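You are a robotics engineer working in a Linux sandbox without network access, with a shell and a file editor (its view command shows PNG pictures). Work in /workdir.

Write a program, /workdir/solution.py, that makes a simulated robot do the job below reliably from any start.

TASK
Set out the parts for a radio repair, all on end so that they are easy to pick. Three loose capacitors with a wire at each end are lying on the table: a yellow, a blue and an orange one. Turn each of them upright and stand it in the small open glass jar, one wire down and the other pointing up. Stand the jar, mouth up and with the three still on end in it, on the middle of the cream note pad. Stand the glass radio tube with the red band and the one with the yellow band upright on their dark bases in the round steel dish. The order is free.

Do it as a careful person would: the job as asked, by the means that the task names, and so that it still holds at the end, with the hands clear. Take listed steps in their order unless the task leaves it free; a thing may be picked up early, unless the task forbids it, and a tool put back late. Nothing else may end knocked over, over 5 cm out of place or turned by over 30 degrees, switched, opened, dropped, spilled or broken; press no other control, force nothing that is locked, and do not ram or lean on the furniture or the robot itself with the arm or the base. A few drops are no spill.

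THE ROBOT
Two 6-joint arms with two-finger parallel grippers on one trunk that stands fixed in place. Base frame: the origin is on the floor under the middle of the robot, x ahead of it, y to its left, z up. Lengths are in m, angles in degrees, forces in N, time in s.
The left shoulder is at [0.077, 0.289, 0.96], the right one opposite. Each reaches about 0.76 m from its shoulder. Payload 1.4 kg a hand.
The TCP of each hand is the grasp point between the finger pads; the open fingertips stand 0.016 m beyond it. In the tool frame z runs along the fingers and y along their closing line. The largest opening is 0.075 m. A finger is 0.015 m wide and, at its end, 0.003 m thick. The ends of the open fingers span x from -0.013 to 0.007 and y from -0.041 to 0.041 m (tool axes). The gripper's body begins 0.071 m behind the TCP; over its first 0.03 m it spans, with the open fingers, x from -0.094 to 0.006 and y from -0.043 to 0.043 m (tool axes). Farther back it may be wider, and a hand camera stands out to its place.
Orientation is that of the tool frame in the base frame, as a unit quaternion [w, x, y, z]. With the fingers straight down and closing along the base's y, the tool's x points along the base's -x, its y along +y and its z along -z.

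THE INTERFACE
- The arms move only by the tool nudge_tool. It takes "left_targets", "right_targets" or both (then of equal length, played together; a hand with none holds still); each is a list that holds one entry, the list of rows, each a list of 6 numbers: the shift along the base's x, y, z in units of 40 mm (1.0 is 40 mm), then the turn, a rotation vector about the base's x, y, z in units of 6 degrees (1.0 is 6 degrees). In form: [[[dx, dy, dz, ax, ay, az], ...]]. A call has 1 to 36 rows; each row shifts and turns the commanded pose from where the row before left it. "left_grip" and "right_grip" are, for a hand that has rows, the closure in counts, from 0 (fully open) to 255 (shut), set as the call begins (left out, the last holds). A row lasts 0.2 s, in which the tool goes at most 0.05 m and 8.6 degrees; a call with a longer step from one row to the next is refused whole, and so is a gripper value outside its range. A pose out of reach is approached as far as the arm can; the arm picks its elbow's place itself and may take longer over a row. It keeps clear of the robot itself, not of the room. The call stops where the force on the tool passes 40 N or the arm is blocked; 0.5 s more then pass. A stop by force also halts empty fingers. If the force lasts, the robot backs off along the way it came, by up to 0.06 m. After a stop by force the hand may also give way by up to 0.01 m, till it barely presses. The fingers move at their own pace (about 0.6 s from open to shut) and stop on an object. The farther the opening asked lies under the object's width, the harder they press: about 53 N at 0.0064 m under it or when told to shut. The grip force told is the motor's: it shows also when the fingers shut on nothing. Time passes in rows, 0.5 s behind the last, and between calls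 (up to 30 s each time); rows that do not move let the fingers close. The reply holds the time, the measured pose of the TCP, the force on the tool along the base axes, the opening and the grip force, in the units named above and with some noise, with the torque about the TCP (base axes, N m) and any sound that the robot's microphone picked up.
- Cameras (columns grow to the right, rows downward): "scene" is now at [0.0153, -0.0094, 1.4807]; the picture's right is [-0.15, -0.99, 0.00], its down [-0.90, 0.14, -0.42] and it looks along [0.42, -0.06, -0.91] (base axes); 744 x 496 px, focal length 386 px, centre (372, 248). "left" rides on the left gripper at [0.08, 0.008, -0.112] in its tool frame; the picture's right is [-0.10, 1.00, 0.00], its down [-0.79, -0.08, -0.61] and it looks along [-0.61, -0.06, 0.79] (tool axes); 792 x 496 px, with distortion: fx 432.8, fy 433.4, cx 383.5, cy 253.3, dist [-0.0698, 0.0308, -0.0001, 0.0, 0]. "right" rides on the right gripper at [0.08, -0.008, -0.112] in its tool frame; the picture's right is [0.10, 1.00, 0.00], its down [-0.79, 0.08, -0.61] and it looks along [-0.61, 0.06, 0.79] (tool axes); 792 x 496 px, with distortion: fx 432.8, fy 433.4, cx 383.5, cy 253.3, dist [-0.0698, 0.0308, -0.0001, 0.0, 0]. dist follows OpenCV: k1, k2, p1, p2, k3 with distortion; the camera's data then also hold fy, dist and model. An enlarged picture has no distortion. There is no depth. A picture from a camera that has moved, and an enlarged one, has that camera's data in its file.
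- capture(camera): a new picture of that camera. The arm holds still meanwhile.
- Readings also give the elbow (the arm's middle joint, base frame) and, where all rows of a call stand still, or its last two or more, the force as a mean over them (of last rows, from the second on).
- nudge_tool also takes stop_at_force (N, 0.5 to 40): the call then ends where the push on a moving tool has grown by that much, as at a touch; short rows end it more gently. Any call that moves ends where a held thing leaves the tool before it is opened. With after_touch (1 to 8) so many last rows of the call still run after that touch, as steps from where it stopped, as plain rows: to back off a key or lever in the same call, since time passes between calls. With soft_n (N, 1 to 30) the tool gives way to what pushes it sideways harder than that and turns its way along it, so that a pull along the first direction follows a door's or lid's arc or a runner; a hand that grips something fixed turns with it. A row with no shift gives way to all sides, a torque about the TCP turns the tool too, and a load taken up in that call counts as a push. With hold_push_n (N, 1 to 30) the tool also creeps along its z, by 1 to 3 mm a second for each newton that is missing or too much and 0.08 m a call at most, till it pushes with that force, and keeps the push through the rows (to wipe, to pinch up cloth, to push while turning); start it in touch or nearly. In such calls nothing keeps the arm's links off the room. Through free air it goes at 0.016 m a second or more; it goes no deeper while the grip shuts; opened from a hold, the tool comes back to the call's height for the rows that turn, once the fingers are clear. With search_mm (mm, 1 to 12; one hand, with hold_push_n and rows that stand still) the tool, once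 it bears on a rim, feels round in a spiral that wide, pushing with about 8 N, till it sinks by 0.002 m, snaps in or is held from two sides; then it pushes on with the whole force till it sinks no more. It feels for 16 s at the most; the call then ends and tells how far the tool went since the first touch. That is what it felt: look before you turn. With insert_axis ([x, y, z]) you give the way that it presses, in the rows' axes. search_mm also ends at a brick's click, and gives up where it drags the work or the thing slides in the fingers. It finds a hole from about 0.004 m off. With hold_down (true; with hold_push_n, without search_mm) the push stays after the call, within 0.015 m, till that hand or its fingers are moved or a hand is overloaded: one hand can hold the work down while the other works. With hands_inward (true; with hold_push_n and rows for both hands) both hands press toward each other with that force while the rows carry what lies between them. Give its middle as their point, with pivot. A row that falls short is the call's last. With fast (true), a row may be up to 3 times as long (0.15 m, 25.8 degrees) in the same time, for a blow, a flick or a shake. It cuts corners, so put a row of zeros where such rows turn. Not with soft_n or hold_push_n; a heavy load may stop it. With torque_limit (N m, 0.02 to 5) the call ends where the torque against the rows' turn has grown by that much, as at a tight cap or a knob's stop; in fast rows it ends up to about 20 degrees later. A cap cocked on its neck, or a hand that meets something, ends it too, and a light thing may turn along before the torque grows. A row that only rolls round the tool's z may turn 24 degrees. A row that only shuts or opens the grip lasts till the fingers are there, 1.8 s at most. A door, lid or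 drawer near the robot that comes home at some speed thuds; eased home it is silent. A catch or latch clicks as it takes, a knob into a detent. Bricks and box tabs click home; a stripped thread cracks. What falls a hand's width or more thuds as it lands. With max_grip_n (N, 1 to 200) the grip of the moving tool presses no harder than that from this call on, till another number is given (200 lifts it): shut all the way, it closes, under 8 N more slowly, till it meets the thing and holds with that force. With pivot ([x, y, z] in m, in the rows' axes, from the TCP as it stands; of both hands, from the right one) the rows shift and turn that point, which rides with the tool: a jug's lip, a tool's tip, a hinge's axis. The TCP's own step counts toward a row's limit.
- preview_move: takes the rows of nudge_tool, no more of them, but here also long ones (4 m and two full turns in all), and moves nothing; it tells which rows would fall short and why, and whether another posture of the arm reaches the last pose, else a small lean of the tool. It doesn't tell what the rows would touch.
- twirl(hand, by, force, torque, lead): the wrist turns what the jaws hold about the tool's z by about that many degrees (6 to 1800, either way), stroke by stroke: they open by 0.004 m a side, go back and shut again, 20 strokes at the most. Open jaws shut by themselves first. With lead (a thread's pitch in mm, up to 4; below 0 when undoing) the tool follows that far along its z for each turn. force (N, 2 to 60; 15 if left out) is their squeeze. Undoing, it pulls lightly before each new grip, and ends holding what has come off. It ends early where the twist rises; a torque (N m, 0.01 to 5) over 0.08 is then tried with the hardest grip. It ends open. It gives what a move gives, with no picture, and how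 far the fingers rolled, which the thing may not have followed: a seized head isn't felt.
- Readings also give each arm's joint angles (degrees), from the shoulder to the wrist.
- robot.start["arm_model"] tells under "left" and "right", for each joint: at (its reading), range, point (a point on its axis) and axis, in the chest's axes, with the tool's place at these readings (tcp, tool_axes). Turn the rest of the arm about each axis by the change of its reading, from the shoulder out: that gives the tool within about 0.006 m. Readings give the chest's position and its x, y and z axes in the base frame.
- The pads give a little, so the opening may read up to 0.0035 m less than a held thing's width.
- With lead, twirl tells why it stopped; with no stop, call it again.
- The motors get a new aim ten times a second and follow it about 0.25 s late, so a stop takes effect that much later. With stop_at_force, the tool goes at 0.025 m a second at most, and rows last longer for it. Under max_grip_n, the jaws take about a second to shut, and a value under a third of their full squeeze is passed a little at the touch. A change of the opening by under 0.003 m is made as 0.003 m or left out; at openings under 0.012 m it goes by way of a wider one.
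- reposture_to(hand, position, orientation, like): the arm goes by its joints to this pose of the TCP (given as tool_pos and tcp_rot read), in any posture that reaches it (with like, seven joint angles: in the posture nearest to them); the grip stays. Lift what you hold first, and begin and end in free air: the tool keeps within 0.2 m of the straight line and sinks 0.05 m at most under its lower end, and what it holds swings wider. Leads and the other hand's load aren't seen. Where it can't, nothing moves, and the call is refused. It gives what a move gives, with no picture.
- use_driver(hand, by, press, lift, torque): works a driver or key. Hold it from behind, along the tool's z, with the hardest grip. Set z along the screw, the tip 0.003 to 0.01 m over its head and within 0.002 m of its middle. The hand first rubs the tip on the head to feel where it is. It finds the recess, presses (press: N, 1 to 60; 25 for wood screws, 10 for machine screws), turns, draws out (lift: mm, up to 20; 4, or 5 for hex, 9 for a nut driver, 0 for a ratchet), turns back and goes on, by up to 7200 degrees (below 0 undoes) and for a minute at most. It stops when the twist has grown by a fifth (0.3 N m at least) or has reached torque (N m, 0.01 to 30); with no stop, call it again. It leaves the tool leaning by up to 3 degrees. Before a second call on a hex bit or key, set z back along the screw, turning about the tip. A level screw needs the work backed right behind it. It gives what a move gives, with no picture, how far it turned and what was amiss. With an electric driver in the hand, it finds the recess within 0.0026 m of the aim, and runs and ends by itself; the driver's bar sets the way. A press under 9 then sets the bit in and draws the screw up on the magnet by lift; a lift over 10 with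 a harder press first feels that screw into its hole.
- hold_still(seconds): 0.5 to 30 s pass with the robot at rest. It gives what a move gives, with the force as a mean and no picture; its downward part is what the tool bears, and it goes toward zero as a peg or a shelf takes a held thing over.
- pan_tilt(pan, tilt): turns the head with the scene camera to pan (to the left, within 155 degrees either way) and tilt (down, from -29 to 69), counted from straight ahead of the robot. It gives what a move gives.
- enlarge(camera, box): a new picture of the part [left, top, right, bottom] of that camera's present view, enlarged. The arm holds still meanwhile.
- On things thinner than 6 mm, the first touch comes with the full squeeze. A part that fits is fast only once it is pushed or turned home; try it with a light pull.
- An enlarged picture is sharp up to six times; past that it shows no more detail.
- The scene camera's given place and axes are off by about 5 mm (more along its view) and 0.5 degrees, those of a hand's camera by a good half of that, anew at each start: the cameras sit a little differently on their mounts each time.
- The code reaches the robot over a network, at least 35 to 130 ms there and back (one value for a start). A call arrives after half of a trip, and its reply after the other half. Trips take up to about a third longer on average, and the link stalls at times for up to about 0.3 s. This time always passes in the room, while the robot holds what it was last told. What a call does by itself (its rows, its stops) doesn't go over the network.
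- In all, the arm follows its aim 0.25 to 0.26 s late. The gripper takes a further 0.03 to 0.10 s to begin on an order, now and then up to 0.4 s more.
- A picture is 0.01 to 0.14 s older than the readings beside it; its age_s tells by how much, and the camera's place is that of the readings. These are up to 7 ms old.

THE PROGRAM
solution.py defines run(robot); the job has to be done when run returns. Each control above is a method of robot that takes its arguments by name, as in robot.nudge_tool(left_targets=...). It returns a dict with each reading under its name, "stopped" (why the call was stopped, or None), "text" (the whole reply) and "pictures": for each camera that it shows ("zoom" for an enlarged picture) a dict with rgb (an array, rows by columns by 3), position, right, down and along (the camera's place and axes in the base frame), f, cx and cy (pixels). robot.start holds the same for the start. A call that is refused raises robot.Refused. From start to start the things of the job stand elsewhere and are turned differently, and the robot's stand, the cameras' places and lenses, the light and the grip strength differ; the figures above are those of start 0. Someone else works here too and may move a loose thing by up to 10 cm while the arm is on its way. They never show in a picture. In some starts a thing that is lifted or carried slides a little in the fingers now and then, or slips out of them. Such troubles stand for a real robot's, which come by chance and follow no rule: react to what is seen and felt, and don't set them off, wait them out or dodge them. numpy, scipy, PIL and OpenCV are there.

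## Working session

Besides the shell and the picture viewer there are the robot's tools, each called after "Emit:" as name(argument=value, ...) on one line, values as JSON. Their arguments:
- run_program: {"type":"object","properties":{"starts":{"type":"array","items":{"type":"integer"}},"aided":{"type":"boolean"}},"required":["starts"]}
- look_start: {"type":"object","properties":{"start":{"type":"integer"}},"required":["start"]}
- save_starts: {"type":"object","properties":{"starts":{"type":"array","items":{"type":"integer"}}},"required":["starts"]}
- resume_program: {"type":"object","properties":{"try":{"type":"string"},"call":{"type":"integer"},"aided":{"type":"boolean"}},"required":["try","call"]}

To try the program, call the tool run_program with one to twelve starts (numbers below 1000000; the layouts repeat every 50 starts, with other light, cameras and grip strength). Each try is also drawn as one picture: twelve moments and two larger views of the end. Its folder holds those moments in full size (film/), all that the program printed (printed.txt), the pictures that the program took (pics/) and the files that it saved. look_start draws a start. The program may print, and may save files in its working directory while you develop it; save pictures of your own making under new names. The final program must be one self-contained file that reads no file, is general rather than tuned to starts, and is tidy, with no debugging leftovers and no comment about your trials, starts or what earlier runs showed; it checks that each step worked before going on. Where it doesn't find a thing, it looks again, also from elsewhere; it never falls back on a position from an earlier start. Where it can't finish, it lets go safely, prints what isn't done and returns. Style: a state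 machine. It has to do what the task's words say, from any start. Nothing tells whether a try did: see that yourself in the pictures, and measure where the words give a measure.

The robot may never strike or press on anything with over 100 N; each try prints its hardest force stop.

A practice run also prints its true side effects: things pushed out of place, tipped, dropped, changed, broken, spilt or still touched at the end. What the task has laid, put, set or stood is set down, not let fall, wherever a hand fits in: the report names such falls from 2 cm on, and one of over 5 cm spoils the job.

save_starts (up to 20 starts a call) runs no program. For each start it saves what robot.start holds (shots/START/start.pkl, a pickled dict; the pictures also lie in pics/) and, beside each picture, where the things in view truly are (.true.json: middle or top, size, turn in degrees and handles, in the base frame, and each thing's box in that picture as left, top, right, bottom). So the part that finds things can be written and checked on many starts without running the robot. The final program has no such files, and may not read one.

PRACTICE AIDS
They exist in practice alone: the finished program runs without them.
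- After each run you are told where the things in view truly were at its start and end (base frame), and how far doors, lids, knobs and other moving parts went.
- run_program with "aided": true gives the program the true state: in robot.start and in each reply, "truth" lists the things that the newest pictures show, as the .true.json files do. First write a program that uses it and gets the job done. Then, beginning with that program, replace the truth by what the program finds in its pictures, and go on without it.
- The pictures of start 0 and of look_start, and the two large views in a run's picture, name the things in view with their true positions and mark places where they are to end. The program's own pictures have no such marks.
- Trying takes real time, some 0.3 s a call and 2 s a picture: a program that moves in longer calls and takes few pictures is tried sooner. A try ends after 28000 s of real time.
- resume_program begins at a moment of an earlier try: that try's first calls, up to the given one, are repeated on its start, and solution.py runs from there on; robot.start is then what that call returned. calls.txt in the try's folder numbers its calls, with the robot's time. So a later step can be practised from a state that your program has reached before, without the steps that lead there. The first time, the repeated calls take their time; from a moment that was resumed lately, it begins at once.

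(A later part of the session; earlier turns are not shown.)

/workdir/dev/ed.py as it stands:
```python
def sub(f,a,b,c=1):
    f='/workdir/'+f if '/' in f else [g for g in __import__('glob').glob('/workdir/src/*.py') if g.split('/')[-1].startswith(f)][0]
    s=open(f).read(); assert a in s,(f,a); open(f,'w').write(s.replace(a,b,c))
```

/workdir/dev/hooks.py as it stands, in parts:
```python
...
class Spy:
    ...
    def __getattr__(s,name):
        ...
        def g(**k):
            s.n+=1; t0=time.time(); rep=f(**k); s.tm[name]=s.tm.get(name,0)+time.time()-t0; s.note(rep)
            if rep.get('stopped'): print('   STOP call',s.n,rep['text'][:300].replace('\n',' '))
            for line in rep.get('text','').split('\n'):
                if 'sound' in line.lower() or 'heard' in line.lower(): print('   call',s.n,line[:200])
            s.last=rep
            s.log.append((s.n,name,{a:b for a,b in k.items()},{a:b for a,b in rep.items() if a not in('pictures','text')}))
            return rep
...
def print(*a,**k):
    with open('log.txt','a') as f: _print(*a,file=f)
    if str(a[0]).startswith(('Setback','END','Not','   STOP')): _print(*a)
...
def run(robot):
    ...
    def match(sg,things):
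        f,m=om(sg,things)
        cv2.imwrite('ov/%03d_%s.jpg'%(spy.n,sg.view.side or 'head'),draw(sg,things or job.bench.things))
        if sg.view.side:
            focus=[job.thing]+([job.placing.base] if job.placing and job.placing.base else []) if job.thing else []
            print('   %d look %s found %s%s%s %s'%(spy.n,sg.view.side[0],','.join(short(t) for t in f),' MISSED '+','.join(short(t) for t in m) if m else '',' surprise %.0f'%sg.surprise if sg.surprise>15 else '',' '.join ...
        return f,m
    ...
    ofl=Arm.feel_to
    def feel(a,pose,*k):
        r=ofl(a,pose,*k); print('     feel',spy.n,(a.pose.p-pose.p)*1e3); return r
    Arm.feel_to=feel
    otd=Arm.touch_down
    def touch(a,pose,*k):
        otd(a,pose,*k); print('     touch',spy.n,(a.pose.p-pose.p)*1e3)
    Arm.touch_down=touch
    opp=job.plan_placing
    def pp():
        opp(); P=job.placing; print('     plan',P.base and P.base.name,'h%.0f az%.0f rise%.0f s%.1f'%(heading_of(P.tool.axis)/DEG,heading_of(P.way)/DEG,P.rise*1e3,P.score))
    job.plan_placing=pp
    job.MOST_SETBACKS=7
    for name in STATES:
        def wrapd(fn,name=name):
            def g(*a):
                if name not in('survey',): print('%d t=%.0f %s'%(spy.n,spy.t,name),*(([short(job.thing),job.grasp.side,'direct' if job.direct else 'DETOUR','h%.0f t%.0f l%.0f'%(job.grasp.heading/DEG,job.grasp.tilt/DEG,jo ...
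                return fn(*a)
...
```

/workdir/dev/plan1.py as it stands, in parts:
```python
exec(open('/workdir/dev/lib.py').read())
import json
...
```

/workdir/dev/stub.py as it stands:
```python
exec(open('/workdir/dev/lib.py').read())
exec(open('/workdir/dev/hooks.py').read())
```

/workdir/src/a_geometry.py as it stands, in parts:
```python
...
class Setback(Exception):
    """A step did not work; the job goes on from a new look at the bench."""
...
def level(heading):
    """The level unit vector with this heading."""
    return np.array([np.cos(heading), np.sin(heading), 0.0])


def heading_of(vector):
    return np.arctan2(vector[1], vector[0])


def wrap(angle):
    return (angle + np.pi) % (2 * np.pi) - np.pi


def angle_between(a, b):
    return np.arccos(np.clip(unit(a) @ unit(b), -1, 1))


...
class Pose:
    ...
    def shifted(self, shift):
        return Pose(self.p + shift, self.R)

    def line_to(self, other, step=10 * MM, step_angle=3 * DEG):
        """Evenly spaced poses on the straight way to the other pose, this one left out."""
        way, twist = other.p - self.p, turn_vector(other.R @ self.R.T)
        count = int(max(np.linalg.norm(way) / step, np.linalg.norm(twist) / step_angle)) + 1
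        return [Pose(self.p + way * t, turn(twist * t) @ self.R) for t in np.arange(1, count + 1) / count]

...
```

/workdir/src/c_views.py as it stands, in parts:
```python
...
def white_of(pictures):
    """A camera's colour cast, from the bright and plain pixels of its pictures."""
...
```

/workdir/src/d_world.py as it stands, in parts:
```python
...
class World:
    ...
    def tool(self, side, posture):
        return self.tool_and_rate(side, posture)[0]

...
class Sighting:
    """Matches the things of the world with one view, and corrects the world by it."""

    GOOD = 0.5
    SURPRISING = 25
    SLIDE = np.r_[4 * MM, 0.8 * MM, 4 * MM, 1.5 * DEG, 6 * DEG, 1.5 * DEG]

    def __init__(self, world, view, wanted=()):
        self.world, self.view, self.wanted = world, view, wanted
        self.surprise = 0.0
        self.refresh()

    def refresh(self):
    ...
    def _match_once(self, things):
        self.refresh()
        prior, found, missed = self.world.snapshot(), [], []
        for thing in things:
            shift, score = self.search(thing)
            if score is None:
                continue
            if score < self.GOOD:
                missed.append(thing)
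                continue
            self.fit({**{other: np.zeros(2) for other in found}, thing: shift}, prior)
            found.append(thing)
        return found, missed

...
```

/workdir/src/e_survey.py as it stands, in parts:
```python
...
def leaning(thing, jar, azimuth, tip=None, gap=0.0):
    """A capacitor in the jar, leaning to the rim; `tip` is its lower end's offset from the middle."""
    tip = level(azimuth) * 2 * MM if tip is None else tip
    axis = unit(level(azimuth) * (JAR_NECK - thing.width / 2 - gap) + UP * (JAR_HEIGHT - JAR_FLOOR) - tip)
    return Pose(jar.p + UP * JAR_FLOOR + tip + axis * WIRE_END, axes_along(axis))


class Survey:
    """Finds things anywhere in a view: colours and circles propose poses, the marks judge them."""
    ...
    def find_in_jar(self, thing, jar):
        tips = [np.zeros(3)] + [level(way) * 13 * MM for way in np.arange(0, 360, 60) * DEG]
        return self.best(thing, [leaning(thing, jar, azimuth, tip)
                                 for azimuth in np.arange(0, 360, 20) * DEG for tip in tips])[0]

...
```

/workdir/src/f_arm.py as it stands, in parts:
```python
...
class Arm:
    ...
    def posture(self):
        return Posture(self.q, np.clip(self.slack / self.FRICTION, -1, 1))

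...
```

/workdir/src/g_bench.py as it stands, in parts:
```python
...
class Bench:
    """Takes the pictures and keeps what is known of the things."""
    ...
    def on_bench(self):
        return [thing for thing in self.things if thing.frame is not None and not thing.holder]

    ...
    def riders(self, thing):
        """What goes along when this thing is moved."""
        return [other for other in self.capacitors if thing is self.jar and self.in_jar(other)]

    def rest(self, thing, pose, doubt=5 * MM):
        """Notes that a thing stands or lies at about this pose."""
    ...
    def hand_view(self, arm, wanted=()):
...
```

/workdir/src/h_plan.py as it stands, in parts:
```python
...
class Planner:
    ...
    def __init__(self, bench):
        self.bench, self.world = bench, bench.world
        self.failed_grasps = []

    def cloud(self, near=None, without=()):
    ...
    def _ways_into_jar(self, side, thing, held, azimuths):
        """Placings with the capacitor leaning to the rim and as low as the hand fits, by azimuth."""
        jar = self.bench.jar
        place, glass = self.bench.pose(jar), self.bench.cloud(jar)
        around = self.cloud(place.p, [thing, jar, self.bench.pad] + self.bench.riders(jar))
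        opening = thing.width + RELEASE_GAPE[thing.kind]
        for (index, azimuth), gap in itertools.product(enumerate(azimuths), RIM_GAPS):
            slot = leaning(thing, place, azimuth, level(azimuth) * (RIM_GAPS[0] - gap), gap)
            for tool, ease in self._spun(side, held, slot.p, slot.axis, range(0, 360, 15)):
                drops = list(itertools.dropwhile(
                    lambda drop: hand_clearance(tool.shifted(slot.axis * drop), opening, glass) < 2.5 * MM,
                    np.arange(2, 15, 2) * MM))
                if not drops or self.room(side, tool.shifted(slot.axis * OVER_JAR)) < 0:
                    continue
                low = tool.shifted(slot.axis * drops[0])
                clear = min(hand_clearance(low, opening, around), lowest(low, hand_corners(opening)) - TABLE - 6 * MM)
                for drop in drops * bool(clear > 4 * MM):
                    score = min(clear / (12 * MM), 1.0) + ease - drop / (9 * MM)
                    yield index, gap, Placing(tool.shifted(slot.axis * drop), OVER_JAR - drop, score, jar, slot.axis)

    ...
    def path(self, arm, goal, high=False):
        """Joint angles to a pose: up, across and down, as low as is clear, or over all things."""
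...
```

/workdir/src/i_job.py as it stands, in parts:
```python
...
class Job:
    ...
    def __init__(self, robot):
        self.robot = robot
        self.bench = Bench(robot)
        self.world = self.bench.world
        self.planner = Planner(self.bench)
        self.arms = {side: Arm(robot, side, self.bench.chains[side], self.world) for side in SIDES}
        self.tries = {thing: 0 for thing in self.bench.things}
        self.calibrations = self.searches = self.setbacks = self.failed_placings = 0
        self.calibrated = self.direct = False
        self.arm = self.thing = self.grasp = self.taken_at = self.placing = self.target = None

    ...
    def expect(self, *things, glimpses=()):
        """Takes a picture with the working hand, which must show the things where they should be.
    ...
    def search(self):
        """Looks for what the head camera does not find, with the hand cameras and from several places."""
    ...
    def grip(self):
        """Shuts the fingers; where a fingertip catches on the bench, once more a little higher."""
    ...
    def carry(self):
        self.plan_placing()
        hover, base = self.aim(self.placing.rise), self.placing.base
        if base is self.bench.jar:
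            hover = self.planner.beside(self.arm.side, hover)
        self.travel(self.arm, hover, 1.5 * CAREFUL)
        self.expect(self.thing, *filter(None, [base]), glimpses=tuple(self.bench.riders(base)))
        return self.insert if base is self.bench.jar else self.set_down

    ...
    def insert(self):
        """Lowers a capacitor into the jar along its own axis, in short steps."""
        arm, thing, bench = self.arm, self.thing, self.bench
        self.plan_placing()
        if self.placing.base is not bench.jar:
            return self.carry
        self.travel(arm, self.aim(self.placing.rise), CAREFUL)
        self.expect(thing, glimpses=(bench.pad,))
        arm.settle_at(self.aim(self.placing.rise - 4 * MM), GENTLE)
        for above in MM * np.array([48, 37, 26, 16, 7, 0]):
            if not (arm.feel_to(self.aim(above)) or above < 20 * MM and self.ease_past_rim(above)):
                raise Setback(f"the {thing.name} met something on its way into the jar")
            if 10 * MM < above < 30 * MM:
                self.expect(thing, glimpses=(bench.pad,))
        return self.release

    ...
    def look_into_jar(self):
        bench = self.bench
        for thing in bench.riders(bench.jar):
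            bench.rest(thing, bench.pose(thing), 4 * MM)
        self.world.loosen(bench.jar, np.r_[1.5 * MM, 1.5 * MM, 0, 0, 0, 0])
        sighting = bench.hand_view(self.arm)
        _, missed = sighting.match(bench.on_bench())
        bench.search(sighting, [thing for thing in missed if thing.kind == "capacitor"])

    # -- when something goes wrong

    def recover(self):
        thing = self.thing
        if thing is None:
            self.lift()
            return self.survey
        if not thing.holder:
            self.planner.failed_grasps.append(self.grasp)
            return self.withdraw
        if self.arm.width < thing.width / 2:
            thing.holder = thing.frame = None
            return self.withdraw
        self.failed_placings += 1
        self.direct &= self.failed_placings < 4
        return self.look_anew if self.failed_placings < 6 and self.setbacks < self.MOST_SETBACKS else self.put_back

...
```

View /workdir/v.png

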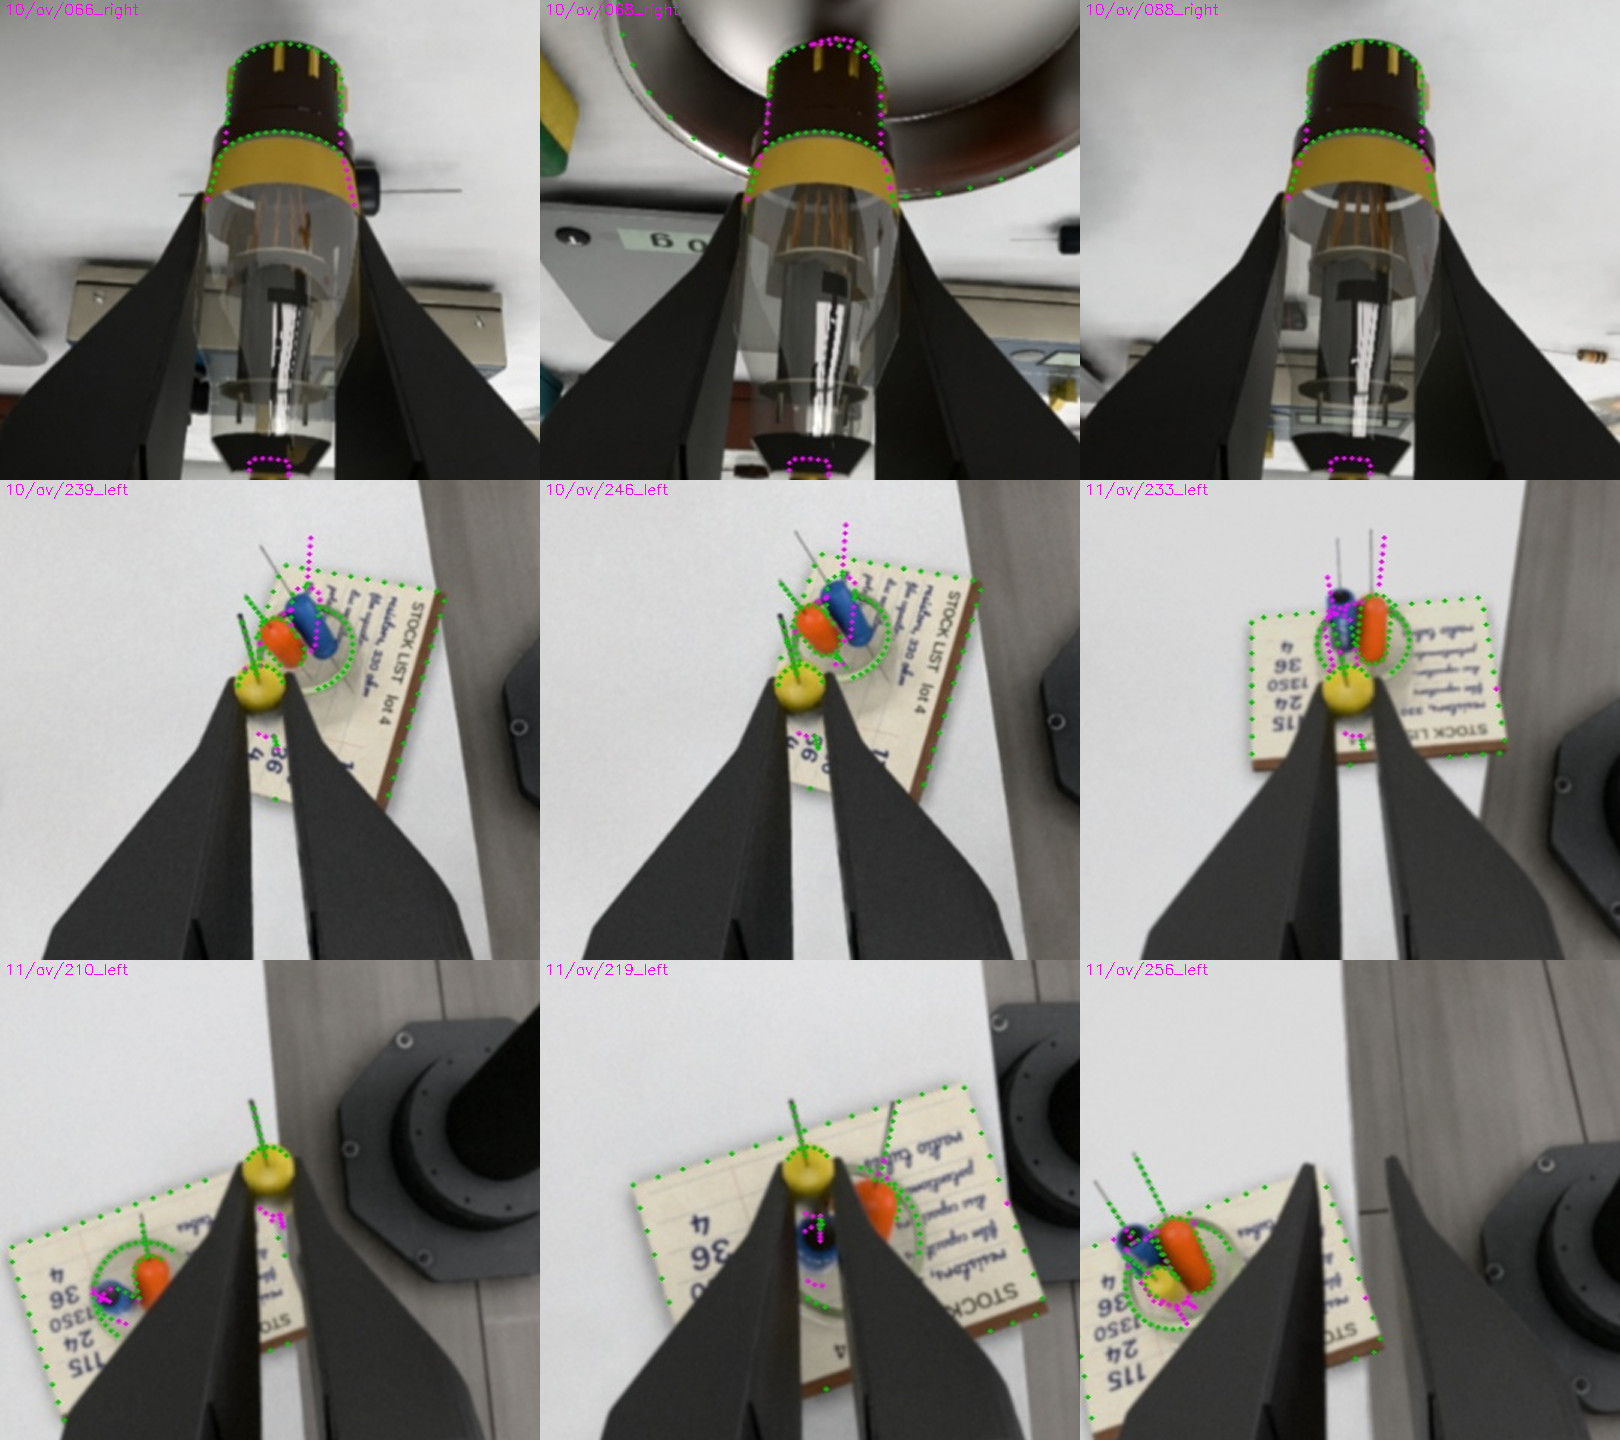

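```bash
cd /workdir; cat > /tmp/e3.py <<'E'
import sys; sys.path.insert(0,'/workdir/dev')
from ed import sub
sub('d','    GOOD = 0.5\n','    GOOD, GOOD_IN_HAND = 0.5, 0.3\n')
sub('d','            if score < self.GOOD:','            if score < (self.GOOD_IN_HAND if thing is not None and thing.holder else self.GOOD):')
sub('i','''        if self.arm.width < thing.width / 2:
            thing.holder = thing.frame = None
            return self.withdraw
''','''        self.arm.grip(self.GRIP_FORCE[thing.kind])
        if self.arm.width < thing.width / 3:
            thing.holder = thing.frame = None
            return self.withdraw
        if abs(self.arm.width - self.held_width) > 3 * MM:
            self.taken_at = None
            return self.put_back
''')
sub('i','''        self.failed_placings = 0
        arm.line_to''','''        self.held_width, self.failed_placings, self.planner.blocked_ways = arm.width, 0, []
        arm.line_to''')
sub('i','self.arm = self.thing = self.grasp = self.taken_at = self.placing = self.target = None','self.arm = self.thing = self.grasp = self.taken_at = self.held_width = self.placing = self.target = None')
sub('h','        self.failed_grasps = []\n','        self.failed_grasps, self.blocked_ways = [], []\n')
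sub('h','''                    score = min(clear / (12 * MM), 1.0) + ease - drop / (9 * MM)
''','''                    score = min(clear / (12 * MM), 1.0) + ease - drop / (9 * MM) - failures
''')
sub('h','''                for drop in drops * bool''','''                failures = sum(abs(wrap(azimuth - heading_of(way.way))) < 30 * DEG
                               and angle_between(tool.axis, way.tool.axis) < 30 * DEG for way in self.blocked_ways)
                for drop in drops * bool''')
sub('h','level(azimuth) * (RIM_GAPS[0] - gap), gap)','level(azimuth) * (4 * MM - gap), gap)')
sub('i','''                raise Setback(f"the {thing.name} met something on its way into the jar")
''','''                self.planner.blocked_ways.append(self.placing)
                raise Setback(f"the {thing.name} met something on its way into the jar")
''')
sub('i','''                self.expect(thing, glimpses=(bench.pad,))
        return self.release
''','''                self.expect(thing, glimpses=(bench.pad,))
        held = arm.pose @ bench.pose(thing)
        to_rim = leaning(thing, bench.pose(bench.jar), heading_of(held.axis), gap=2 * MM).p - held.p
        arm.line_to(arm.pose.shifted(np.clip(to_rim, -4 * MM, 4 * MM) * [1, 1, 0]), GENTLE)
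        return self.release
''')
sub('i','''        self.expect(self.thing, *filter(None, [base]), glimpses=tuple(self.bench.riders(base)))
        return self.insert if base is self.bench.jar else self.set_down''','''        self.expect(self.thing, *filter(None, [base]))
        if base is not self.bench.jar:
            return self.set_down
        self.look_into_jar()
        return self.insert''')
sub('i','''        sighting = bench.hand_view(self.arm)
        _, missed = sighting.match(bench.on_bench())
        bench.search(sighting, [thing for thing in missed if thing.kind == "capacitor"])''','''        sighting = bench.hand_view(self.arm)
        _, missed = sighting.match(bench.on_bench())
        for thing in bench.riders(bench.jar):
            pose = Survey(sighting).find_in_jar(thing, bench.pose(bench.jar)) if thing in missed else None
            if pose is not None:
                bench.rest(thing, pose)
        sighting.match(bench.on_bench())''')
sub('dev/hooks.py',"def touch(a,pose,*k):\n        otd(a,pose,*k)","def touch(a,pose,**k):\n        otd(a,pose,**k)")
sub('dev/hooks.py',"    opp=job.plan_placing\n","""    ohv=Bench.hand_view
    def hv(b,arm,wanted=()):
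        sg=ohv(b,arm,wanted)
        if sys._getframe(1).f_code.co_name=='look_into_jar':
            v=sg.view; os.makedirs('st',exist_ok=True)
            pickle.dump(dict(x=b.world.x,P=b.world.P,last=b.world.last_q,things=[(t.frame,t.holder) for t in b.things],pic=spy.last['pictures'][arm.side],white=white_of(b.samples[arm.side]),side=v.side,width=v.width,q=v.posture.q,play=v.posture.play,T=spy.T,start={k:(x if k!='pictures' else {c:{a:y for a,y in p.items() if a!='rgb'} for c,p in x.items()}) for k,x in spy.start.items()}),open('st/%03d.pkl'%spy.n,'wb'))
        return sg
    Bench.hand_view=hv
    opp=job.plan_placing
""")
sub('dev/hooks.py',"rep['text'][:300].replace('\\n',' ')","rep['stopped'][:80],rep['left_width'],rep['right_width']")
E
python /tmp/e3.py; python -c "exec(open('dev/lib.py').read())"
```

```text
(no output)
```

Emit:
run_program(starts=[9,10,12,13,14,15,16,17], aided=true)

```text
start 9: the program ran to its end; ended at 406 s after 217 calls; force stops 0; side effects: none; picture: runs/017_start9/film.png
truly, at the start (base frame, m): electrolytic capacitor middle [0.413, 0.062, 0.766], turned -126.0 degrees; nut jar top [0.551, 0.089, 0.764], turned -86.0 degrees; dipped film capacitor middle [0.447, -0.055, 0.767], turned 135.0 degrees; polyester capacitor middle [0.5, 0.131, 0.765], turned 85.0 degrees; small glass jar middle [0.551, 0.089, 0.786], turned -86.0 degrees; stock list pad middle [0.48, 0.274, 0.762], turned 157.0 degrees; six-volt radio tube middle [0.616, -0.14, 0.802], turned -160.0 degrees; dish top [0.503, -0.301, 0.774], turned 179.0 degrees; four-volt radio tube middle [0.546, -0.168, 0.807], turned 162.0 degrees; steel parts dish middle [0.503, -0.301, 0.781], turned 179.0 degrees; old paper capacitor middle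 [0.685, -0.235, 0.768], turned -80.0 degrees; sponge middle [0.6, -0.54, 0.776]; large carbon resistor middle [0.685, 0.0, 0.764], turned -82.0 degrees; jar lid middle [0.67, 0.3, 0.766], turned -90.0 degrees
truly, at the end (base frame, m): electrolytic capacitor middle [0.471, 0.272, 0.81], turned -85.0 degrees; nut jar top [0.479, 0.275, 0.768], turned -63.0 degrees; dipped film capacitor middle [0.485, 0.269, 0.814], turned -50.0 degrees; polyester capacitor middle [0.488, 0.282, 0.815], turned -13.0 degrees; small glass jar middle [0.479, 0.275, 0.79], turned -63.0 degrees; stock list pad middle [0.48, 0.274, 0.762], turned 157.0 degrees; six-volt radio tube middle [0.528, -0.301, 0.816], turned -175.0 degrees; dish top [0.503, -0.301, 0.774], turned 179.0 degrees; four-volt radio tube middle [0.487, -0.273, 0.821], turned 117.0 degrees; steel parts dish middle [0.503, -0.301, 0.781], turned 179.0 degrees; sponge middle [0.6, -0.54, 0.776]
truly, parts that move: tester test key slides from 0 (shut) to 2 (open) mm: -0 at the start, -0 to -0 on the way, -0 at the end; tester range dial turns from 0 (shut) to 120 (open) degrees: 0 at the start, 0 to 0 on the way, 0 at the end; parts scale tare button slides from 0 (shut) to 2 (open) mm: -0 at the start, -0 to -0 on the way, -0 at the end
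END jar-pad [-1  1 28] caps [ 6 -6 50]/81 [-8 -3 46]/63 [ 9  7 51]/83 tubes [25  0 35]/0 [-16  28  40]/0
END calls 217 t 406.0 real 484 {'pan_tilt': 1, 'nudge_tool': 373, 'enlarge': 12, 'capture': 64}

start 10: the program ran to its end; ended at 409 s after 214 calls; force stops 0; side effects: none; picture: runs/017_start10/film.png
truly, at the start (base frame, m): electrolytic capacitor middle [0.54, 0.085, 0.766], turned 177.0 degrees; nut jar top [0.619, -0.086, 0.764], turned 90.0 degrees; dipped film capacitor middle [0.501, -0.066, 0.767], turned -129.0 degrees; polyester capacitor middle [0.574, 0.026, 0.765], turned -40.0 degrees; small glass jar middle [0.619, -0.086, 0.786], turned 90.0 degrees; stock list pad middle [0.451, 0.217, 0.762], turned 69.0 degrees; six-volt radio tube middle [0.492, -0.22, 0.802], turned 147.0 degrees; dish top [0.533, -0.429, 0.774], turned -168.0 degrees; four-volt radio tube middle [0.623, -0.302, 0.807], turned 95.0 degrees; steel parts dish middle [0.533, -0.429, 0.781], turned -168.0 degrees; old paper capacitor middle [0.685, -0.285, 0.768], turned -80.0 degrees; large carbon resistor middle [0.685, -0.05, 0.764], turned -82.0 degrees
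truly, at the end (base frame, m): electrolytic capacitor middle [0.467, 0.213, 0.81], turned -89.0 degrees; nut jar top [0.458, 0.215, 0.768], turned 110.0 degrees; dipped film capacitor middle [0.453, 0.208, 0.814], turned 63.0 degrees; polyester capacitor middle [0.451, 0.224, 0.815], turned -3.0 degrees; small glass jar middle [0.458, 0.215, 0.79], turned 110.0 degrees; stock list pad middle [0.451, 0.217, 0.762], turned 69.0 degrees; six-volt radio tube middle [0.563, -0.438, 0.816], turned 122.0 degrees; dish top [0.533, -0.429, 0.774], turned -168.0 degrees; four-volt radio tube middle [0.517, -0.447, 0.821], turned 103.0 degrees; steel parts dish middle [0.533, -0.429, 0.781], turned -168.0 degrees; sponge middle [0.6, -0.59, 0.776]
truly, parts that move: tester test key slides from 0 (shut) to 2 (open) mm: -0 at the start, -0 to -0 on the way, -0 at the end; tester range dial turns from 0 (shut) to 120 (open) degrees: 0 at the start, 0 to 0 on the way, 0 at the end; parts scale tare button slides from 0 (shut) to 2 (open) mm: -0 at the start, -0 to -0 on the way, -0 at the end; right sprung contact slides from 0 (shut) to 1 (open) mm: -0 at the start, -0 to -0 on the way, -0 at the end; left sprung contact slides from 0 (shut) to 1 (open) mm: -0 at the start, -0 to -0 on the way, -0 at the end
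END jar-pad [ 7 -2 28] caps [-5 -7 50]/79 [ 9 -2 46]/66 [-7  9 51]/91 tubes [30 -9 35]/0 [-16 -18  40]/0
END calls 214 t 408.7 real 496 {'pan_tilt': 1, 'nudge_tool': 385, 'enlarge': 11, 'capture': 66}

start 12: the program ran to its end; ended at 412 s after 224 calls; force stops 0; side effects: none; picture: runs/017_start12/film.png
truly, at the start (base frame, m): electrolytic capacitor middle [0.384, 0.025, 0.766], turned 174.0 degrees; nut jar top [0.435, 0.137, 0.764], turned 94.0 degrees; dipped film capacitor middle [0.403, -0.059, 0.767], turned -26.0 degrees; polyester capacitor middle [0.504, 0.195, 0.765], turned 172.0 degrees; small glass jar middle [0.435, 0.137, 0.786], turned 94.0 degrees; stock list pad middle [0.429, 0.299, 0.762], turned 34.0 degrees; six-volt radio tube middle [0.467, -0.195, 0.802], turned 134.0 degrees; dish top [0.407, -0.319, 0.774], turned -88.0 degrees; four-volt radio tube middle [0.566, -0.253, 0.807], turned 180.0 degrees; steel parts dish middle [0.407, -0.319, 0.781], turned -88.0 degrees; old paper capacitor middle [0.635, -0.185, 0.768], turned -80.0 degrees; large carbon resistor middle [0.635, 0.05, 0.764], turned -82.0 degrees
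truly, at the end (base frame, m): electrolytic capacitor middle [0.439, 0.301, 0.81], turned -89.0 degrees; nut jar top [0.431, 0.303, 0.768], turned 109.0 degrees; dipped film capacitor middle [0.423, 0.298, 0.814], turned 21.0 degrees; polyester capacitor middle [0.431, 0.312, 0.81], turned 9.0 degrees; small glass jar middle [0.431, 0.303, 0.79], turned 109.0 degrees; stock list pad middle [0.429, 0.299, 0.762], turned 34.0 degrees; six-volt radio tube middle [0.436, -0.319, 0.816], turned 119.0 degrees; dish top [0.407, -0.319, 0.774], turned -88.0 degrees; four-volt radio tube middle [0.398, -0.292, 0.821], turned 145.0 degrees; steel parts dish middle [0.407, -0.319, 0.781], turned -88.0 degrees; sponge middle [0.55, -0.49, 0.776]
truly, parts that move: tester test key slides from 0 (shut) to 2 (open) mm: -0 at the start, -0 to -0 on the way, -0 at the end; tester range dial turns from 0 (shut) to 120 (open) degrees: 0 at the start, 0 to 0 on the way, 0 at the end; parts scale tare button slides from 0 (shut) to 2 (open) mm: -0 at the start, -0 to -0 on the way, -0 at the end; left sprung contact slides from 0 (shut) to 1 (open) mm: -0 at the start, -0 to -0 on the way, -0 at the end
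Setback: the blue capacitor is not seen where it should be.
END jar-pad [ 2  4 28] caps [-8 -5 50]/84 [ 8 -2 46]/64 [ 0  9 46]/78 tubes [29  0 35]/0 [-9 27 40]/0
END calls 224 t 411.5 real 488 {'pan_tilt': 1, 'nudge_tool': 373, 'enlarge': 12, 'capture': 66}

start 13: the program ran to its end; ended at 459 s after 235 calls; force stops 0; side effects: none; picture: runs/017_start13/film.png
truly, at the start (base frame, m): electrolytic capacitor middle [0.505, 0.085, 0.766], turned 50.0 degrees; nut jar top [0.531, -0.057, 0.764], turned -178.0 degrees; dipped film capacitor middle [0.416, -0.124, 0.767], turned -87.0 degrees; polyester capacitor middle [0.635, 0.147, 0.765], turned 95.0 degrees; small glass jar middle [0.531, -0.057, 0.786], turned -178.0 degrees; stock list pad middle [0.484, 0.338, 0.762], turned -17.0 degrees; six-volt radio tube middle [0.611, -0.132, 0.802], turned 159.0 degrees; dish top [0.472, -0.286, 0.774], turned 160.0 degrees; steel parts dish middle [0.472, -0.286, 0.781], turned 160.0 degrees; old paper capacitor middle [0.685, -0.235, 0.768], turned -80.0 degrees
truly, at the end (base frame, m): electrolytic capacitor middle [0.492, 0.339, 0.81], turned 113.0 degrees; nut jar top [0.484, 0.339, 0.768], turned -139.0 degrees; dipped film capacitor middle [0.48, 0.331, 0.814], turned 72.0 degrees; polyester capacitor middle [0.474, 0.344, 0.812], turned -135.0 degrees; small glass jar middle [0.484, 0.339, 0.79], turned -139.0 degrees; stock list pad middle [0.484, 0.338, 0.762], turned -17.0 degrees; six-volt radio tube middle [0.498, -0.285, 0.816], turned 142.0 degrees; dish top [0.472, -0.286, 0.774], turned 160.0 degrees; four-volt radio tube middle [0.45, -0.301, 0.821], turned -23.0 degrees; steel parts dish middle [0.472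, -0.286, 0.781], turned 160.0 degrees; sponge middle [0.6, -0.54, 0.776]
truly, parts that move: tester test key slides from 0 (shut) to 2 (open) mm: -0 at the start, -0 to -0 on the way, -0 at the end; tester range dial turns from 0 (shut) to 120 (open) degrees: 0 at the start, 0 to 0 on the way, 0 at the end; parts scale tare button slides from 0 (shut) to 2 (open) mm: -0 at the start, -0 to -0 on the way, -0 at the end; top steel drawer chest drawer slides from 0 (shut) to 315 (open) mm: 0 at the start, 0 to 0 on the way, 0 at the end
Setback: the dish is not seen where it should be.
END jar-pad [ 0  1 28] caps [-4 -8 50]/87 [ 8  0 46]/64 [-10   5  48]/77 tubes [26  1 35]/0 [-22 -15  40]/0
END calls 235 t 459.0 real 546 {'pan_tilt': 1, 'nudge_tool': 427, 'enlarge': 13, 'capture': 69}

start 14: the program ran to its end; ended at 476 s after 251 calls; force stops 0; side effects: none; picture: runs/017_start14/film.png
truly, at the start (base frame, m): electrolytic capacitor middle [0.509, 0.136, 0.766], turned -164.0 degrees; nut jar top [0.51, 0.064, 0.764], turned -163.0 degrees; dipped film capacitor middle [0.48, -0.145, 0.767], turned -154.0 degrees; polyester capacitor middle [0.617, 0.136, 0.765], turned 62.0 degrees; small glass jar middle [0.51, 0.064, 0.786], turned -163.0 degrees; stock list pad middle [0.493, 0.282, 0.762], turned -69.0 degrees; six-volt radio tube middle [0.592, -0.12, 0.802], turned 76.0 degrees; dish top [0.474, -0.298, 0.774], turned 89.0 degrees; four-volt radio tube middle [0.602, -0.223, 0.807], turned 111.0 degrees; steel parts dish middle [0.474, -0.298, 0.781], turned 89.0 degrees; old paper capacitor middle [0.685, -0.285, 0.768], turned -80.0 degrees
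truly, at the end (base frame, m): electrolytic capacitor middle [0.497, 0.278, 0.815], turned -15.0 degrees; nut jar top [0.494, 0.288, 0.768], turned -126.0 degrees; dipped film capacitor middle [0.498, 0.292, 0.809], turned -5.0 degrees; polyester capacitor middle [0.483, 0.289, 0.812], turned -95.0 degrees; small glass jar middle [0.494, 0.288, 0.79], turned -126.0 degrees; stock list pad middle [0.493, 0.282, 0.762], turned -69.0 degrees; six-volt radio tube middle [0.502, -0.296, 0.816], turned 58.0 degrees; dish top [0.474, -0.298, 0.774], turned 89.0 degrees; four-volt radio tube middle [0.463, -0.321, 0.821], turned 133.0 degrees; steel parts dish middle [0.474, -0.298, 0.781], turned 89.0 degrees; sponge middle [0.6, -0.59, 0.776]
truly, parts that move: tester test key slides from 0 (shut) to 2 (open) mm: -0 at the start, -0 to -0 on the way, -0 at the end; tester range dial turns from 0 (shut) to 120 (open) degrees: 0 at the start, 0 to 0 on the way, 0 at the end; left sprung contact slides from 0 (shut) to 1 (open) mm: -0 at the start, -0 to -0 on the way, -0 at the end; parts scale tare button slides from 0 (shut) to 2 (open) mm: -0 at the start, -0 to -0 on the way, -0 at the end
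Setback: the orange capacitor is not seen where it should be.
END jar-pad [ 1  6 28] caps [ 4  4 45]/114 [  3 -10  51]/86 [-11   1  48]/68 tubes [28  2 35]/0 [-11 -23  40]/0
END calls 251 t 475.8 real 552 {'pan_tilt': 1, 'nudge_tool': 432, 'enlarge': 13, 'capture': 69}

start 15: the program ran to its end; ended at 421 s after 220 calls; force stops 0; side effects: none; picture: runs/017_start15/film.png
truly, at the start (base frame, m): electrolytic capacitor middle [0.354, 0.119, 0.766], turned 148.0 degrees; nut jar top [0.466, 0.047, 0.764], turned -125.0 degrees; dipped film capacitor middle [0.373, -0.04, 0.767], turned 125.0 degrees; polyester capacitor middle [0.516, 0.205, 0.765], turned -17.0 degrees; small glass jar middle [0.466, 0.047, 0.786], turned -125.0 degrees; stock list pad middle [0.458, 0.331, 0.762], turned 165.0 degrees; six-volt radio tube middle [0.528, -0.047, 0.802], turned -19.0 degrees; dish top [0.37, -0.268, 0.774], turned -71.0 degrees; four-volt radio tube middle [0.521, -0.135, 0.807], turned -98.0 degrees; steel parts dish middle [0.37, -0.268, 0.781], turned -71.0 degrees; old paper capacitor middle [0.585, -0.185, 0.768], turned -80.0 degrees; large carbon resistor middle [0.585, 0.05, 0.764], turned -82.0 degrees; jar lid middle [0.57, 0.35, 0.766], turned -90.0 degrees; film resistor middle [0.635, 0.015, 0.764], turned -102.0 degrees
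truly, at the end (base frame, m): electrolytic capacitor middle [0.47, 0.33, 0.811], turned -101.0 degrees; nut jar top [0.461, 0.333, 0.768], turned -97.0 degrees; dipped film capacitor middle [0.456, 0.326, 0.813], turned -115.0 degrees; polyester capacitor middle [0.46, 0.343, 0.815], turned -70.0 degrees; small glass jar middle [0.461, 0.333, 0.79], turned -97.0 degrees; stock list pad middle [0.458, 0.331, 0.762], turned 165.0 degrees; six-volt radio tube middle [0.399, -0.265, 0.816], turned -33.0 degrees; dish top [0.37, -0.268, 0.774], turned -71.0 degrees; four-volt radio tube middle [0.362, -0.294, 0.821], turned -87.0 degrees; sponge middle [0.5, -0.49, 0.776]; steel parts dish middle [0.37, -0.268, 0.781], turned -71.0 degrees; unsealed disc pouch middle [0.46, -0.78, 0.764], turned -96.0 degrees; parts scale tare button middle [0.604, -0.46, 0.779], slid to -0.0 (shut 0.0, open 0.002); jar lid middle [0.57, 0.35, 0.766], turned -90.0 degrees
truly, parts that move: parts scale tare button slides from 0 (shut) to 2 (open) mm: -0 at the start, -0 to -0 on the way, -0 at the end; tester test key slides from 0 (shut) to 2 (open) mm: -0 at the start, -0 to -0 on the way, -0 at the end; tester range dial turns from 0 (shut) to 120 (open) degrees: 0 at the start, 0 to 0 on the way, 0 at the end; left sprung contact slides from 0 (shut) to 1 (open) mm: -0 at the start, -0 to -0 on the way, -0 at the end; right sprung contact slides from 0 (shut) to 1 (open) mm: -0 at the start, -0 to -0 on the way, -0 at the end
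Setback: the blue capacitor is not seen where it should be.
END jar-pad [ 3  2 28] caps [-5 -7 49]/80 [ 9 -3 47]/69 [-1 10 51]/96 tubes [29  3 35]/0 [ -8 -26  40]/0
END calls 220 t 421.1 real 495 {'pan_tilt': 1, 'nudge_tool': 374, 'enlarge': 14, 'capture': 68}

start 16: the program ran to its end; ended at 494 s after 252 calls; force stops 0; side effects: none; picture: runs/017_start16/film.png
truly, at the start (base frame, m): electrolytic capacitor middle [0.505, 0.009, 0.766], turned -15.0 degrees; nut jar top [0.528, -0.059, 0.764], turned -84.0 degrees; dipped film capacitor middle [0.379, -0.139, 0.767], turned -163.0 degrees; polyester capacitor middle [0.564, 0.133, 0.765], turned 175.0 degrees; small glass jar middle [0.528, -0.059, 0.786], turned -84.0 degrees; stock list pad middle [0.415, 0.215, 0.762], turned -155.0 degrees; six-volt radio tube middle [0.478, -0.141, 0.802], turned 163.0 degrees; dish top [0.443, -0.357, 0.774], turned -79.0 degrees; four-volt radio tube middle [0.581, -0.255, 0.807], turned -78.0 degrees; steel parts dish middle [0.443, -0.357, 0.781], turned -79.0 degrees; old paper capacitor middle [0.635, -0.235, 0.768], turned -80.0 degrees; jar lid middle [0.62, 0.3, 0.766], turned -90.0 degrees; large carbon resistor middle [0.635, 0.0, 0.764], turned -82.0 degrees; sponge middle [0.55, -0.54, 0.776]; tester range dial middle [0.743, -0.284, 0.808], turned to 0.0 degrees (shut 0.0, open 120.0); film resistor middle [0.685, -0.035, 0.764], turned -102.0 degrees
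truly, at the end (base frame, m): electrolytic capacitor middle [0.424, 0.216, 0.811], turned 89.0 degrees; nut jar top [0.414, 0.218, 0.768], turned -61.0 degrees; dipped film capacitor middle [0.41, 0.21, 0.814], turned -122.0 degrees; polyester capacitor middle [0.408, 0.226, 0.814], turned 156.0 degrees; small glass jar middle [0.414, 0.218, 0.79], turned -61.0 degrees; stock list pad middle [0.415, 0.215, 0.762], turned -155.0 degrees; six-volt radio tube middle [0.469, -0.36, 0.816], turned 127.0 degrees; dish top [0.443, -0.357, 0.774], turned -79.0 degrees; four-volt radio tube middle [0.422, -0.338, 0.821], turned -97.0 degrees; steel parts dish middle [0.443, -0.357, 0.781], turned -79.0 degrees; sponge middle [0.55, -0.54, 0.776]
truly, parts that move: tester range dial turns from 0 (shut) to 120 (open) degrees: 0 at the start, 0 to 0 on the way, 0 at the end; tester test key slides from 0 (shut) to 2 (open) mm: -0 at the start, -0 to -0 on the way, -0 at the end; parts scale tare button slides from 0 (shut) to 2 (open) mm: -0 at the start, -0 to -0 on the way, -0 at the end; right sprung contact slides from 0 (shut) to 1 (open) mm: -0 at the start, -0 to -0 on the way, -0 at the end; left sprung contact slides from 0 (shut) to 1 (open) mm: -0 at the start, -0 to -0 on the way, -0 at the end
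END jar-pad [-1  3 28] caps [-4 -8 50]/81 [10 -2 47]/66 [-6  8 50]/94 tubes [26 -3 35]/0 [-21  19  40]/0
END calls 252 t 494.4 real 563 {'pan_tilt': 1, 'nudge_tool': 429, 'enlarge': 14, 'capture': 78}

start 17: the program ran to its end; ended at 431 s after 225 calls; force stops 0; side effects: none; picture: runs/017_start17/film.png
truly, at the start (base frame, m): electrolytic capacitor middle [0.346, 0.135, 0.766], turned 94.0 degrees; nut jar top [0.45, 0.069, 0.764], turned -80.0 degrees; dipped film capacitor middle [0.356, 0.024, 0.767], turned -30.0 degrees; polyester capacitor middle [0.487, 0.176, 0.765], turned -143.0 degrees; small glass jar middle [0.45, 0.069, 0.786], turned -80.0 degrees; stock list pad middle [0.351, 0.381, 0.762], turned 88.0 degrees; six-volt radio tube middle [0.458, -0.01, 0.802], turned 22.0 degrees; dish top [0.396, -0.191, 0.774], turned -102.0 degrees; four-volt radio tube middle [0.534, -0.149, 0.807], turned -77.0 degrees; steel parts dish middle [0.396, -0.191, 0.781], turned -102.0 degrees; old paper capacitor middle [0.585, -0.185, 0.768], turned -80.0 degrees; large carbon resistor middle [0.585, 0.05, 0.764], turned -82.0 degrees; film resistor middle [0.635, 0.015, 0.764], turned -102.0 degrees
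truly, at the end (base frame, m): electrolytic capacitor middle [0.357, 0.389, 0.815], turned 36.0 degrees; nut jar top [0.35, 0.381, 0.768], turned -35.0 degrees; dipped film capacitor middle [0.354, 0.374, 0.81], turned -164.0 degrees; polyester capacitor middle [0.346, 0.391, 0.814], turned 72.0 degrees; small glass jar middle [0.35, 0.381, 0.79], turned -35.0 degrees; stock list pad middle [0.351, 0.381, 0.762], turned 88.0 degrees; six-volt radio tube middle [0.423, -0.18, 0.816], turned 0.0 degrees; dish top [0.396, -0.191, 0.774], turned -102.0 degrees; four-volt radio tube middle [0.397, -0.215, 0.821], turned -21.0 degrees; sponge middle [0.5, -0.49, 0.776]; unsealed disc pouch middle [0.46, -0.78, 0.764], turned -96.0 degrees; steel parts dish middle [0.396, -0.191, 0.781], turned -102.0 degrees; jar lid middle [0.57, 0.35, 0.766], turned -90.0 degrees; parts scale tare button middle [0.604, -0.46, 0.779], slid to -0.0 (shut 0.0, open 0.002)
truly, parts that move: parts scale tare button slides from 0 (shut) to 2 (open) mm: -0 at the start, -0 to -0 on the way, -0 at the end; tester test key slides from 0 (shut) to 2 (open) mm: -0 at the start, -0 to -0 on the way, -0 at the end; tester range dial turns from 0 (shut) to 120 (open) degrees: 0 at the start, 0 to 0 on the way, 0 at the end
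Setback: the yellow capacitor is not seen where it should be.
END jar-pad [-1  0 28] caps [ 4 -7 46]/79 [ 7  8 51]/90 [-4 10 50]/100 tubes [27 11 35]/0 [  1 -24  40]/0
END calls 225 t 431.1 real 513 {'pan_tilt': 1, 'nudge_tool': 394, 'enlarge': 13, 'capture': 66}
```

```bash
cd /workdir; for s in 12 13 14 15 17; do grep -B2 -A4 Setback runs/017_start$s/log.txt | cut -c1-130; done; grep -h "DETOUR\|ease_past\|search" runs/017*/log.txt; grep -h "plan jar" runs/017*/log.txt | awk '{printf "%s ",$6}'; grep -c "" runs/017_start16/log.txt; grep approach runs/017_start16/log.txt
```

```text
   145 look l found cB,cO,cY,jar,tR,tY,pad cB(3.8 0.5 0.2) jar(3.8 2.8 -0.2)
   147 look l found cY MISSED cB cB(-10.2 96.6 0.2) jar
Setback: the blue capacitor is not seen where it should be.
147 t=272 recover
147 t=272 withdraw
   151 survey changed ['cB'] lost [] cB(4.0 -0.1 0.0)
151 t=279 approach cB left direct h0 t35 l0
     plan dish h-0 az0 rise45 s1.7
   46 look r found tY,tR tR(-5.9 0.1 -1.3 tilt 1/0) dish(-8.5 0.1 0.0)
Setback: the dish is not seen where it should be.
46 t=106 recover
47 t=109 look_anew
   50 survey changed [] lost [] 
50 t=113 carry w 30.1
   110 look l found cO,tY,dish cO(5.2 -3.8 0.4) pad(6.2 -0.1 0.3)
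   112 look l found cY,tR MISSED cO cO(-65.9 15.3 0.4) pad(6.2 -0.5 0.3)
Setback: the orange capacitor is not seen where it should be.
112 t=218 recover
112 t=218 withdraw
   116 survey changed ['cO'] lost [] cO(6.4 -3.7 -0.0)
116 t=226 approach cO right DETOUR h0 t30 l0
   142 look l found cB,cY,tR,tY,dish cB(6.4 1.7 0.1) jar(6.8 2.6 -0.2)
   144 look l found cY,tR,tY,dish MISSED cB cB(7.4 78.7 0.1) jar(6.8 2.6 -0.2)
Setback: the blue capacitor is not seen where it should be.
144 t=281 recover
144 t=281 withdraw
   148 survey changed ['cB'] lost [] cB(6.1 0.4 -0.0)
148 t=289 approach cB left direct h0 t35 l0
   183 look l found cO,cY,jar,pad cY(-0.9 10.4 -0.1) jar(-3.7 10.8 -0.1)
   185 look l found  MISSED cY cY(-59.9 48.4 -0.1) jar(-3.7 10.8 -0.1)
Setback: the yellow capacitor is not seen where it should be.
185 t=362 recover
185 t=362 withdraw
   189 survey changed ['cY'] lost [] cY(-0.5 10.8 -0.0)
189 t=368 approach cY left direct h0 t40 l0
220 t=422 search
116 t=226 approach cO right DETOUR h0 t30 l0
212 t=405 search
248 t=479 search
s3.4 s3.4 s0.7 s1.4 s2.1 s1.9 s3.1 s3.1 s0.9 s0.8 s2.1 s1.9 s3.4 s3.4 s0.9 s1.1 s2.1 s1.9 s3.4 s3.4 s1.0 s0.9 s1.6 s2.1 s3.1 s3.1 s0.8 s0.6 s2.1 s2.0 s2.9 s2.9 s1.3 s1.4 s1.0 s1.3 s3.4 s3.4 s1.1 s1.1 s1.7 s1.6 s3.6 s3.4 s0.8 s0.8 s1.7 s1.7 170
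34 t=84 approach tR right direct h21 t30 l0
56 t=122 approach tY right direct h4 t30 l0
77 t=158 approach jar left direct h-38 t40 l0
100 t=198 approach cO left direct h0 t35 l0
138 t=272 approach cB left direct h0 t40 l0
176 t=340 approach cY left direct h0 t40 l0
```

```bash
cd /workdir; sed -n '/^20[0-9] t=.* release/,$p' runs/017_start16/log.txt | cut -c1-140 | head -40; sed -n '/^21[0-9] t=.* release/,$p' runs/017_start13/log.txt | cut -c1-140 | head -20; python - <<'E'
import cv2,numpy as np,glob
a=[cv2.imread(f) for f in('runs/017_start13/ov/046_right.jpg','runs/017_start13/ov/052_right.jpg')]
h=sorted(glob.glob('runs/017_start16/ov/*head.jpg'))[-2:]; print(h)
l=sorted(glob.glob('runs/017_start16/ov/2*left.jpg')); print(l)
b=[cv2.resize(cv2.imread(h[0])[150:398,300:696],None,fx=2,fy=2),cv2.imread(l[3])]
cv2.imwrite('v.png',np.vstack([np.hstack(a),np.hstack(b)]))
E
```

```text
205 t=392 release
   209 look l found cB,cO,cY,jar,pad cY(0.1 -2.7 -0.6 tilt 16/94) jar(-0.2 -0.9 -0.3)
   209 look l found cB,cO,cY,jar,pad cY(0.1 -2.9 -0.5 tilt 16/94) jar(-0.2 -1.0 -0.3)
   212 survey changed ['cB'] lost ['cB'] 
212 t=405 search
   215 look l found cO,cY,jar,pad 
   215 look l found cO,cY,jar,pad 
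   219 look r found tR,tY,dish 
   219 look r found tR,tY,dish 
   223 look l found  
   223 look l found  
   226 look l found  
   226 look l found  
   229 look l found cO,cY,jar,pad 
   229 look l found cO,cY,jar,pad 
   232 look l found cO,jar,pad 
   232 look l found cO,jar,pad 
   236 look r found  
   236 look r found  
   239 look r found  
   239 look r found  
   242 look r found tR,tY,dish 
   242 look r found tR,tY,dish 
   245 look r found tR,tY,dish 
   245 look r found tR,tY,dish 
   248 survey changed ['cB'] lost ['cB'] 
248 t=479 search
   251 look l found cO,cY,jar,pad 
   251 look l found cB,cO,cY,jar,pad 
252 t=494 finish
END jar-pad [-1  3 28] caps [-4 -8 50]/81 [10 -2 47]/66 [-6  8 50]/94 tubes [26 -3 35]/0 [-21  19  40]/0
END calls 252 t 494.4 real 563 {'pan_tilt': 1, 'nudge_tool': 429, 'enlarge': 14, 'capture': 78}
213 t=410 release
   217 look l found cB,cO,cY,jar,pad cY(-7.2 4.3 1.3 tilt 15/77) jar(-7.7 5.9 -0.5)
   217 look l found cB,cO,cY,jar,pad cY(-7.1 4.2 1.4 tilt 15/77) jar(-7.7 5.9 -0.5)
   220 survey changed ['cB'] lost ['cB'] 
220 t=422 search
   223 look l found cO,cY,jar,pad 
   223 look l found cO,cY,jar,pad 
   227 look r found tR,tY,dish 
   227 look r found tR,tY,dish 
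   231 look l found cO,cY,jar,pad 
   231 look l found cO,cY,jar,pad 
   234 look l found cY,jar 
   234 look l found cB,cY,jar 
235 t=459 finish
END jar-pad [ 0  1 28] caps [-4 -8 50]/87 [ 8  0 46]/64 [-10   5  48]/77 tubes [26  1 35]/0 [-22 -15  40]/0
END calls 235 t 459.0 real 546 {'pan_tilt': 1, 'nudge_tool': 427, 'enlarge': 13, 'capture': 69}
['runs/017_start16/ov/212_head.jpg', 'runs/017_start16/ov/248_head.jpg']
['runs/017_start16/ov/200_left.jpg', 'runs/017_start16/ov/202_left.jpg', 'runs/017_start16/ov/209_left.jpg', 'runs/017_start16/ov/215_left.jpg', 'runs/017_start16/ov/223_left.jpg', 'runs/017_start16/ov/226_left.jpg', 'runs/017_start16/ov/229_left.jpg', 'runs/017_start16/ov/232_left.jpg', 'runs/017_start16/ov/251_left.jpg']
```

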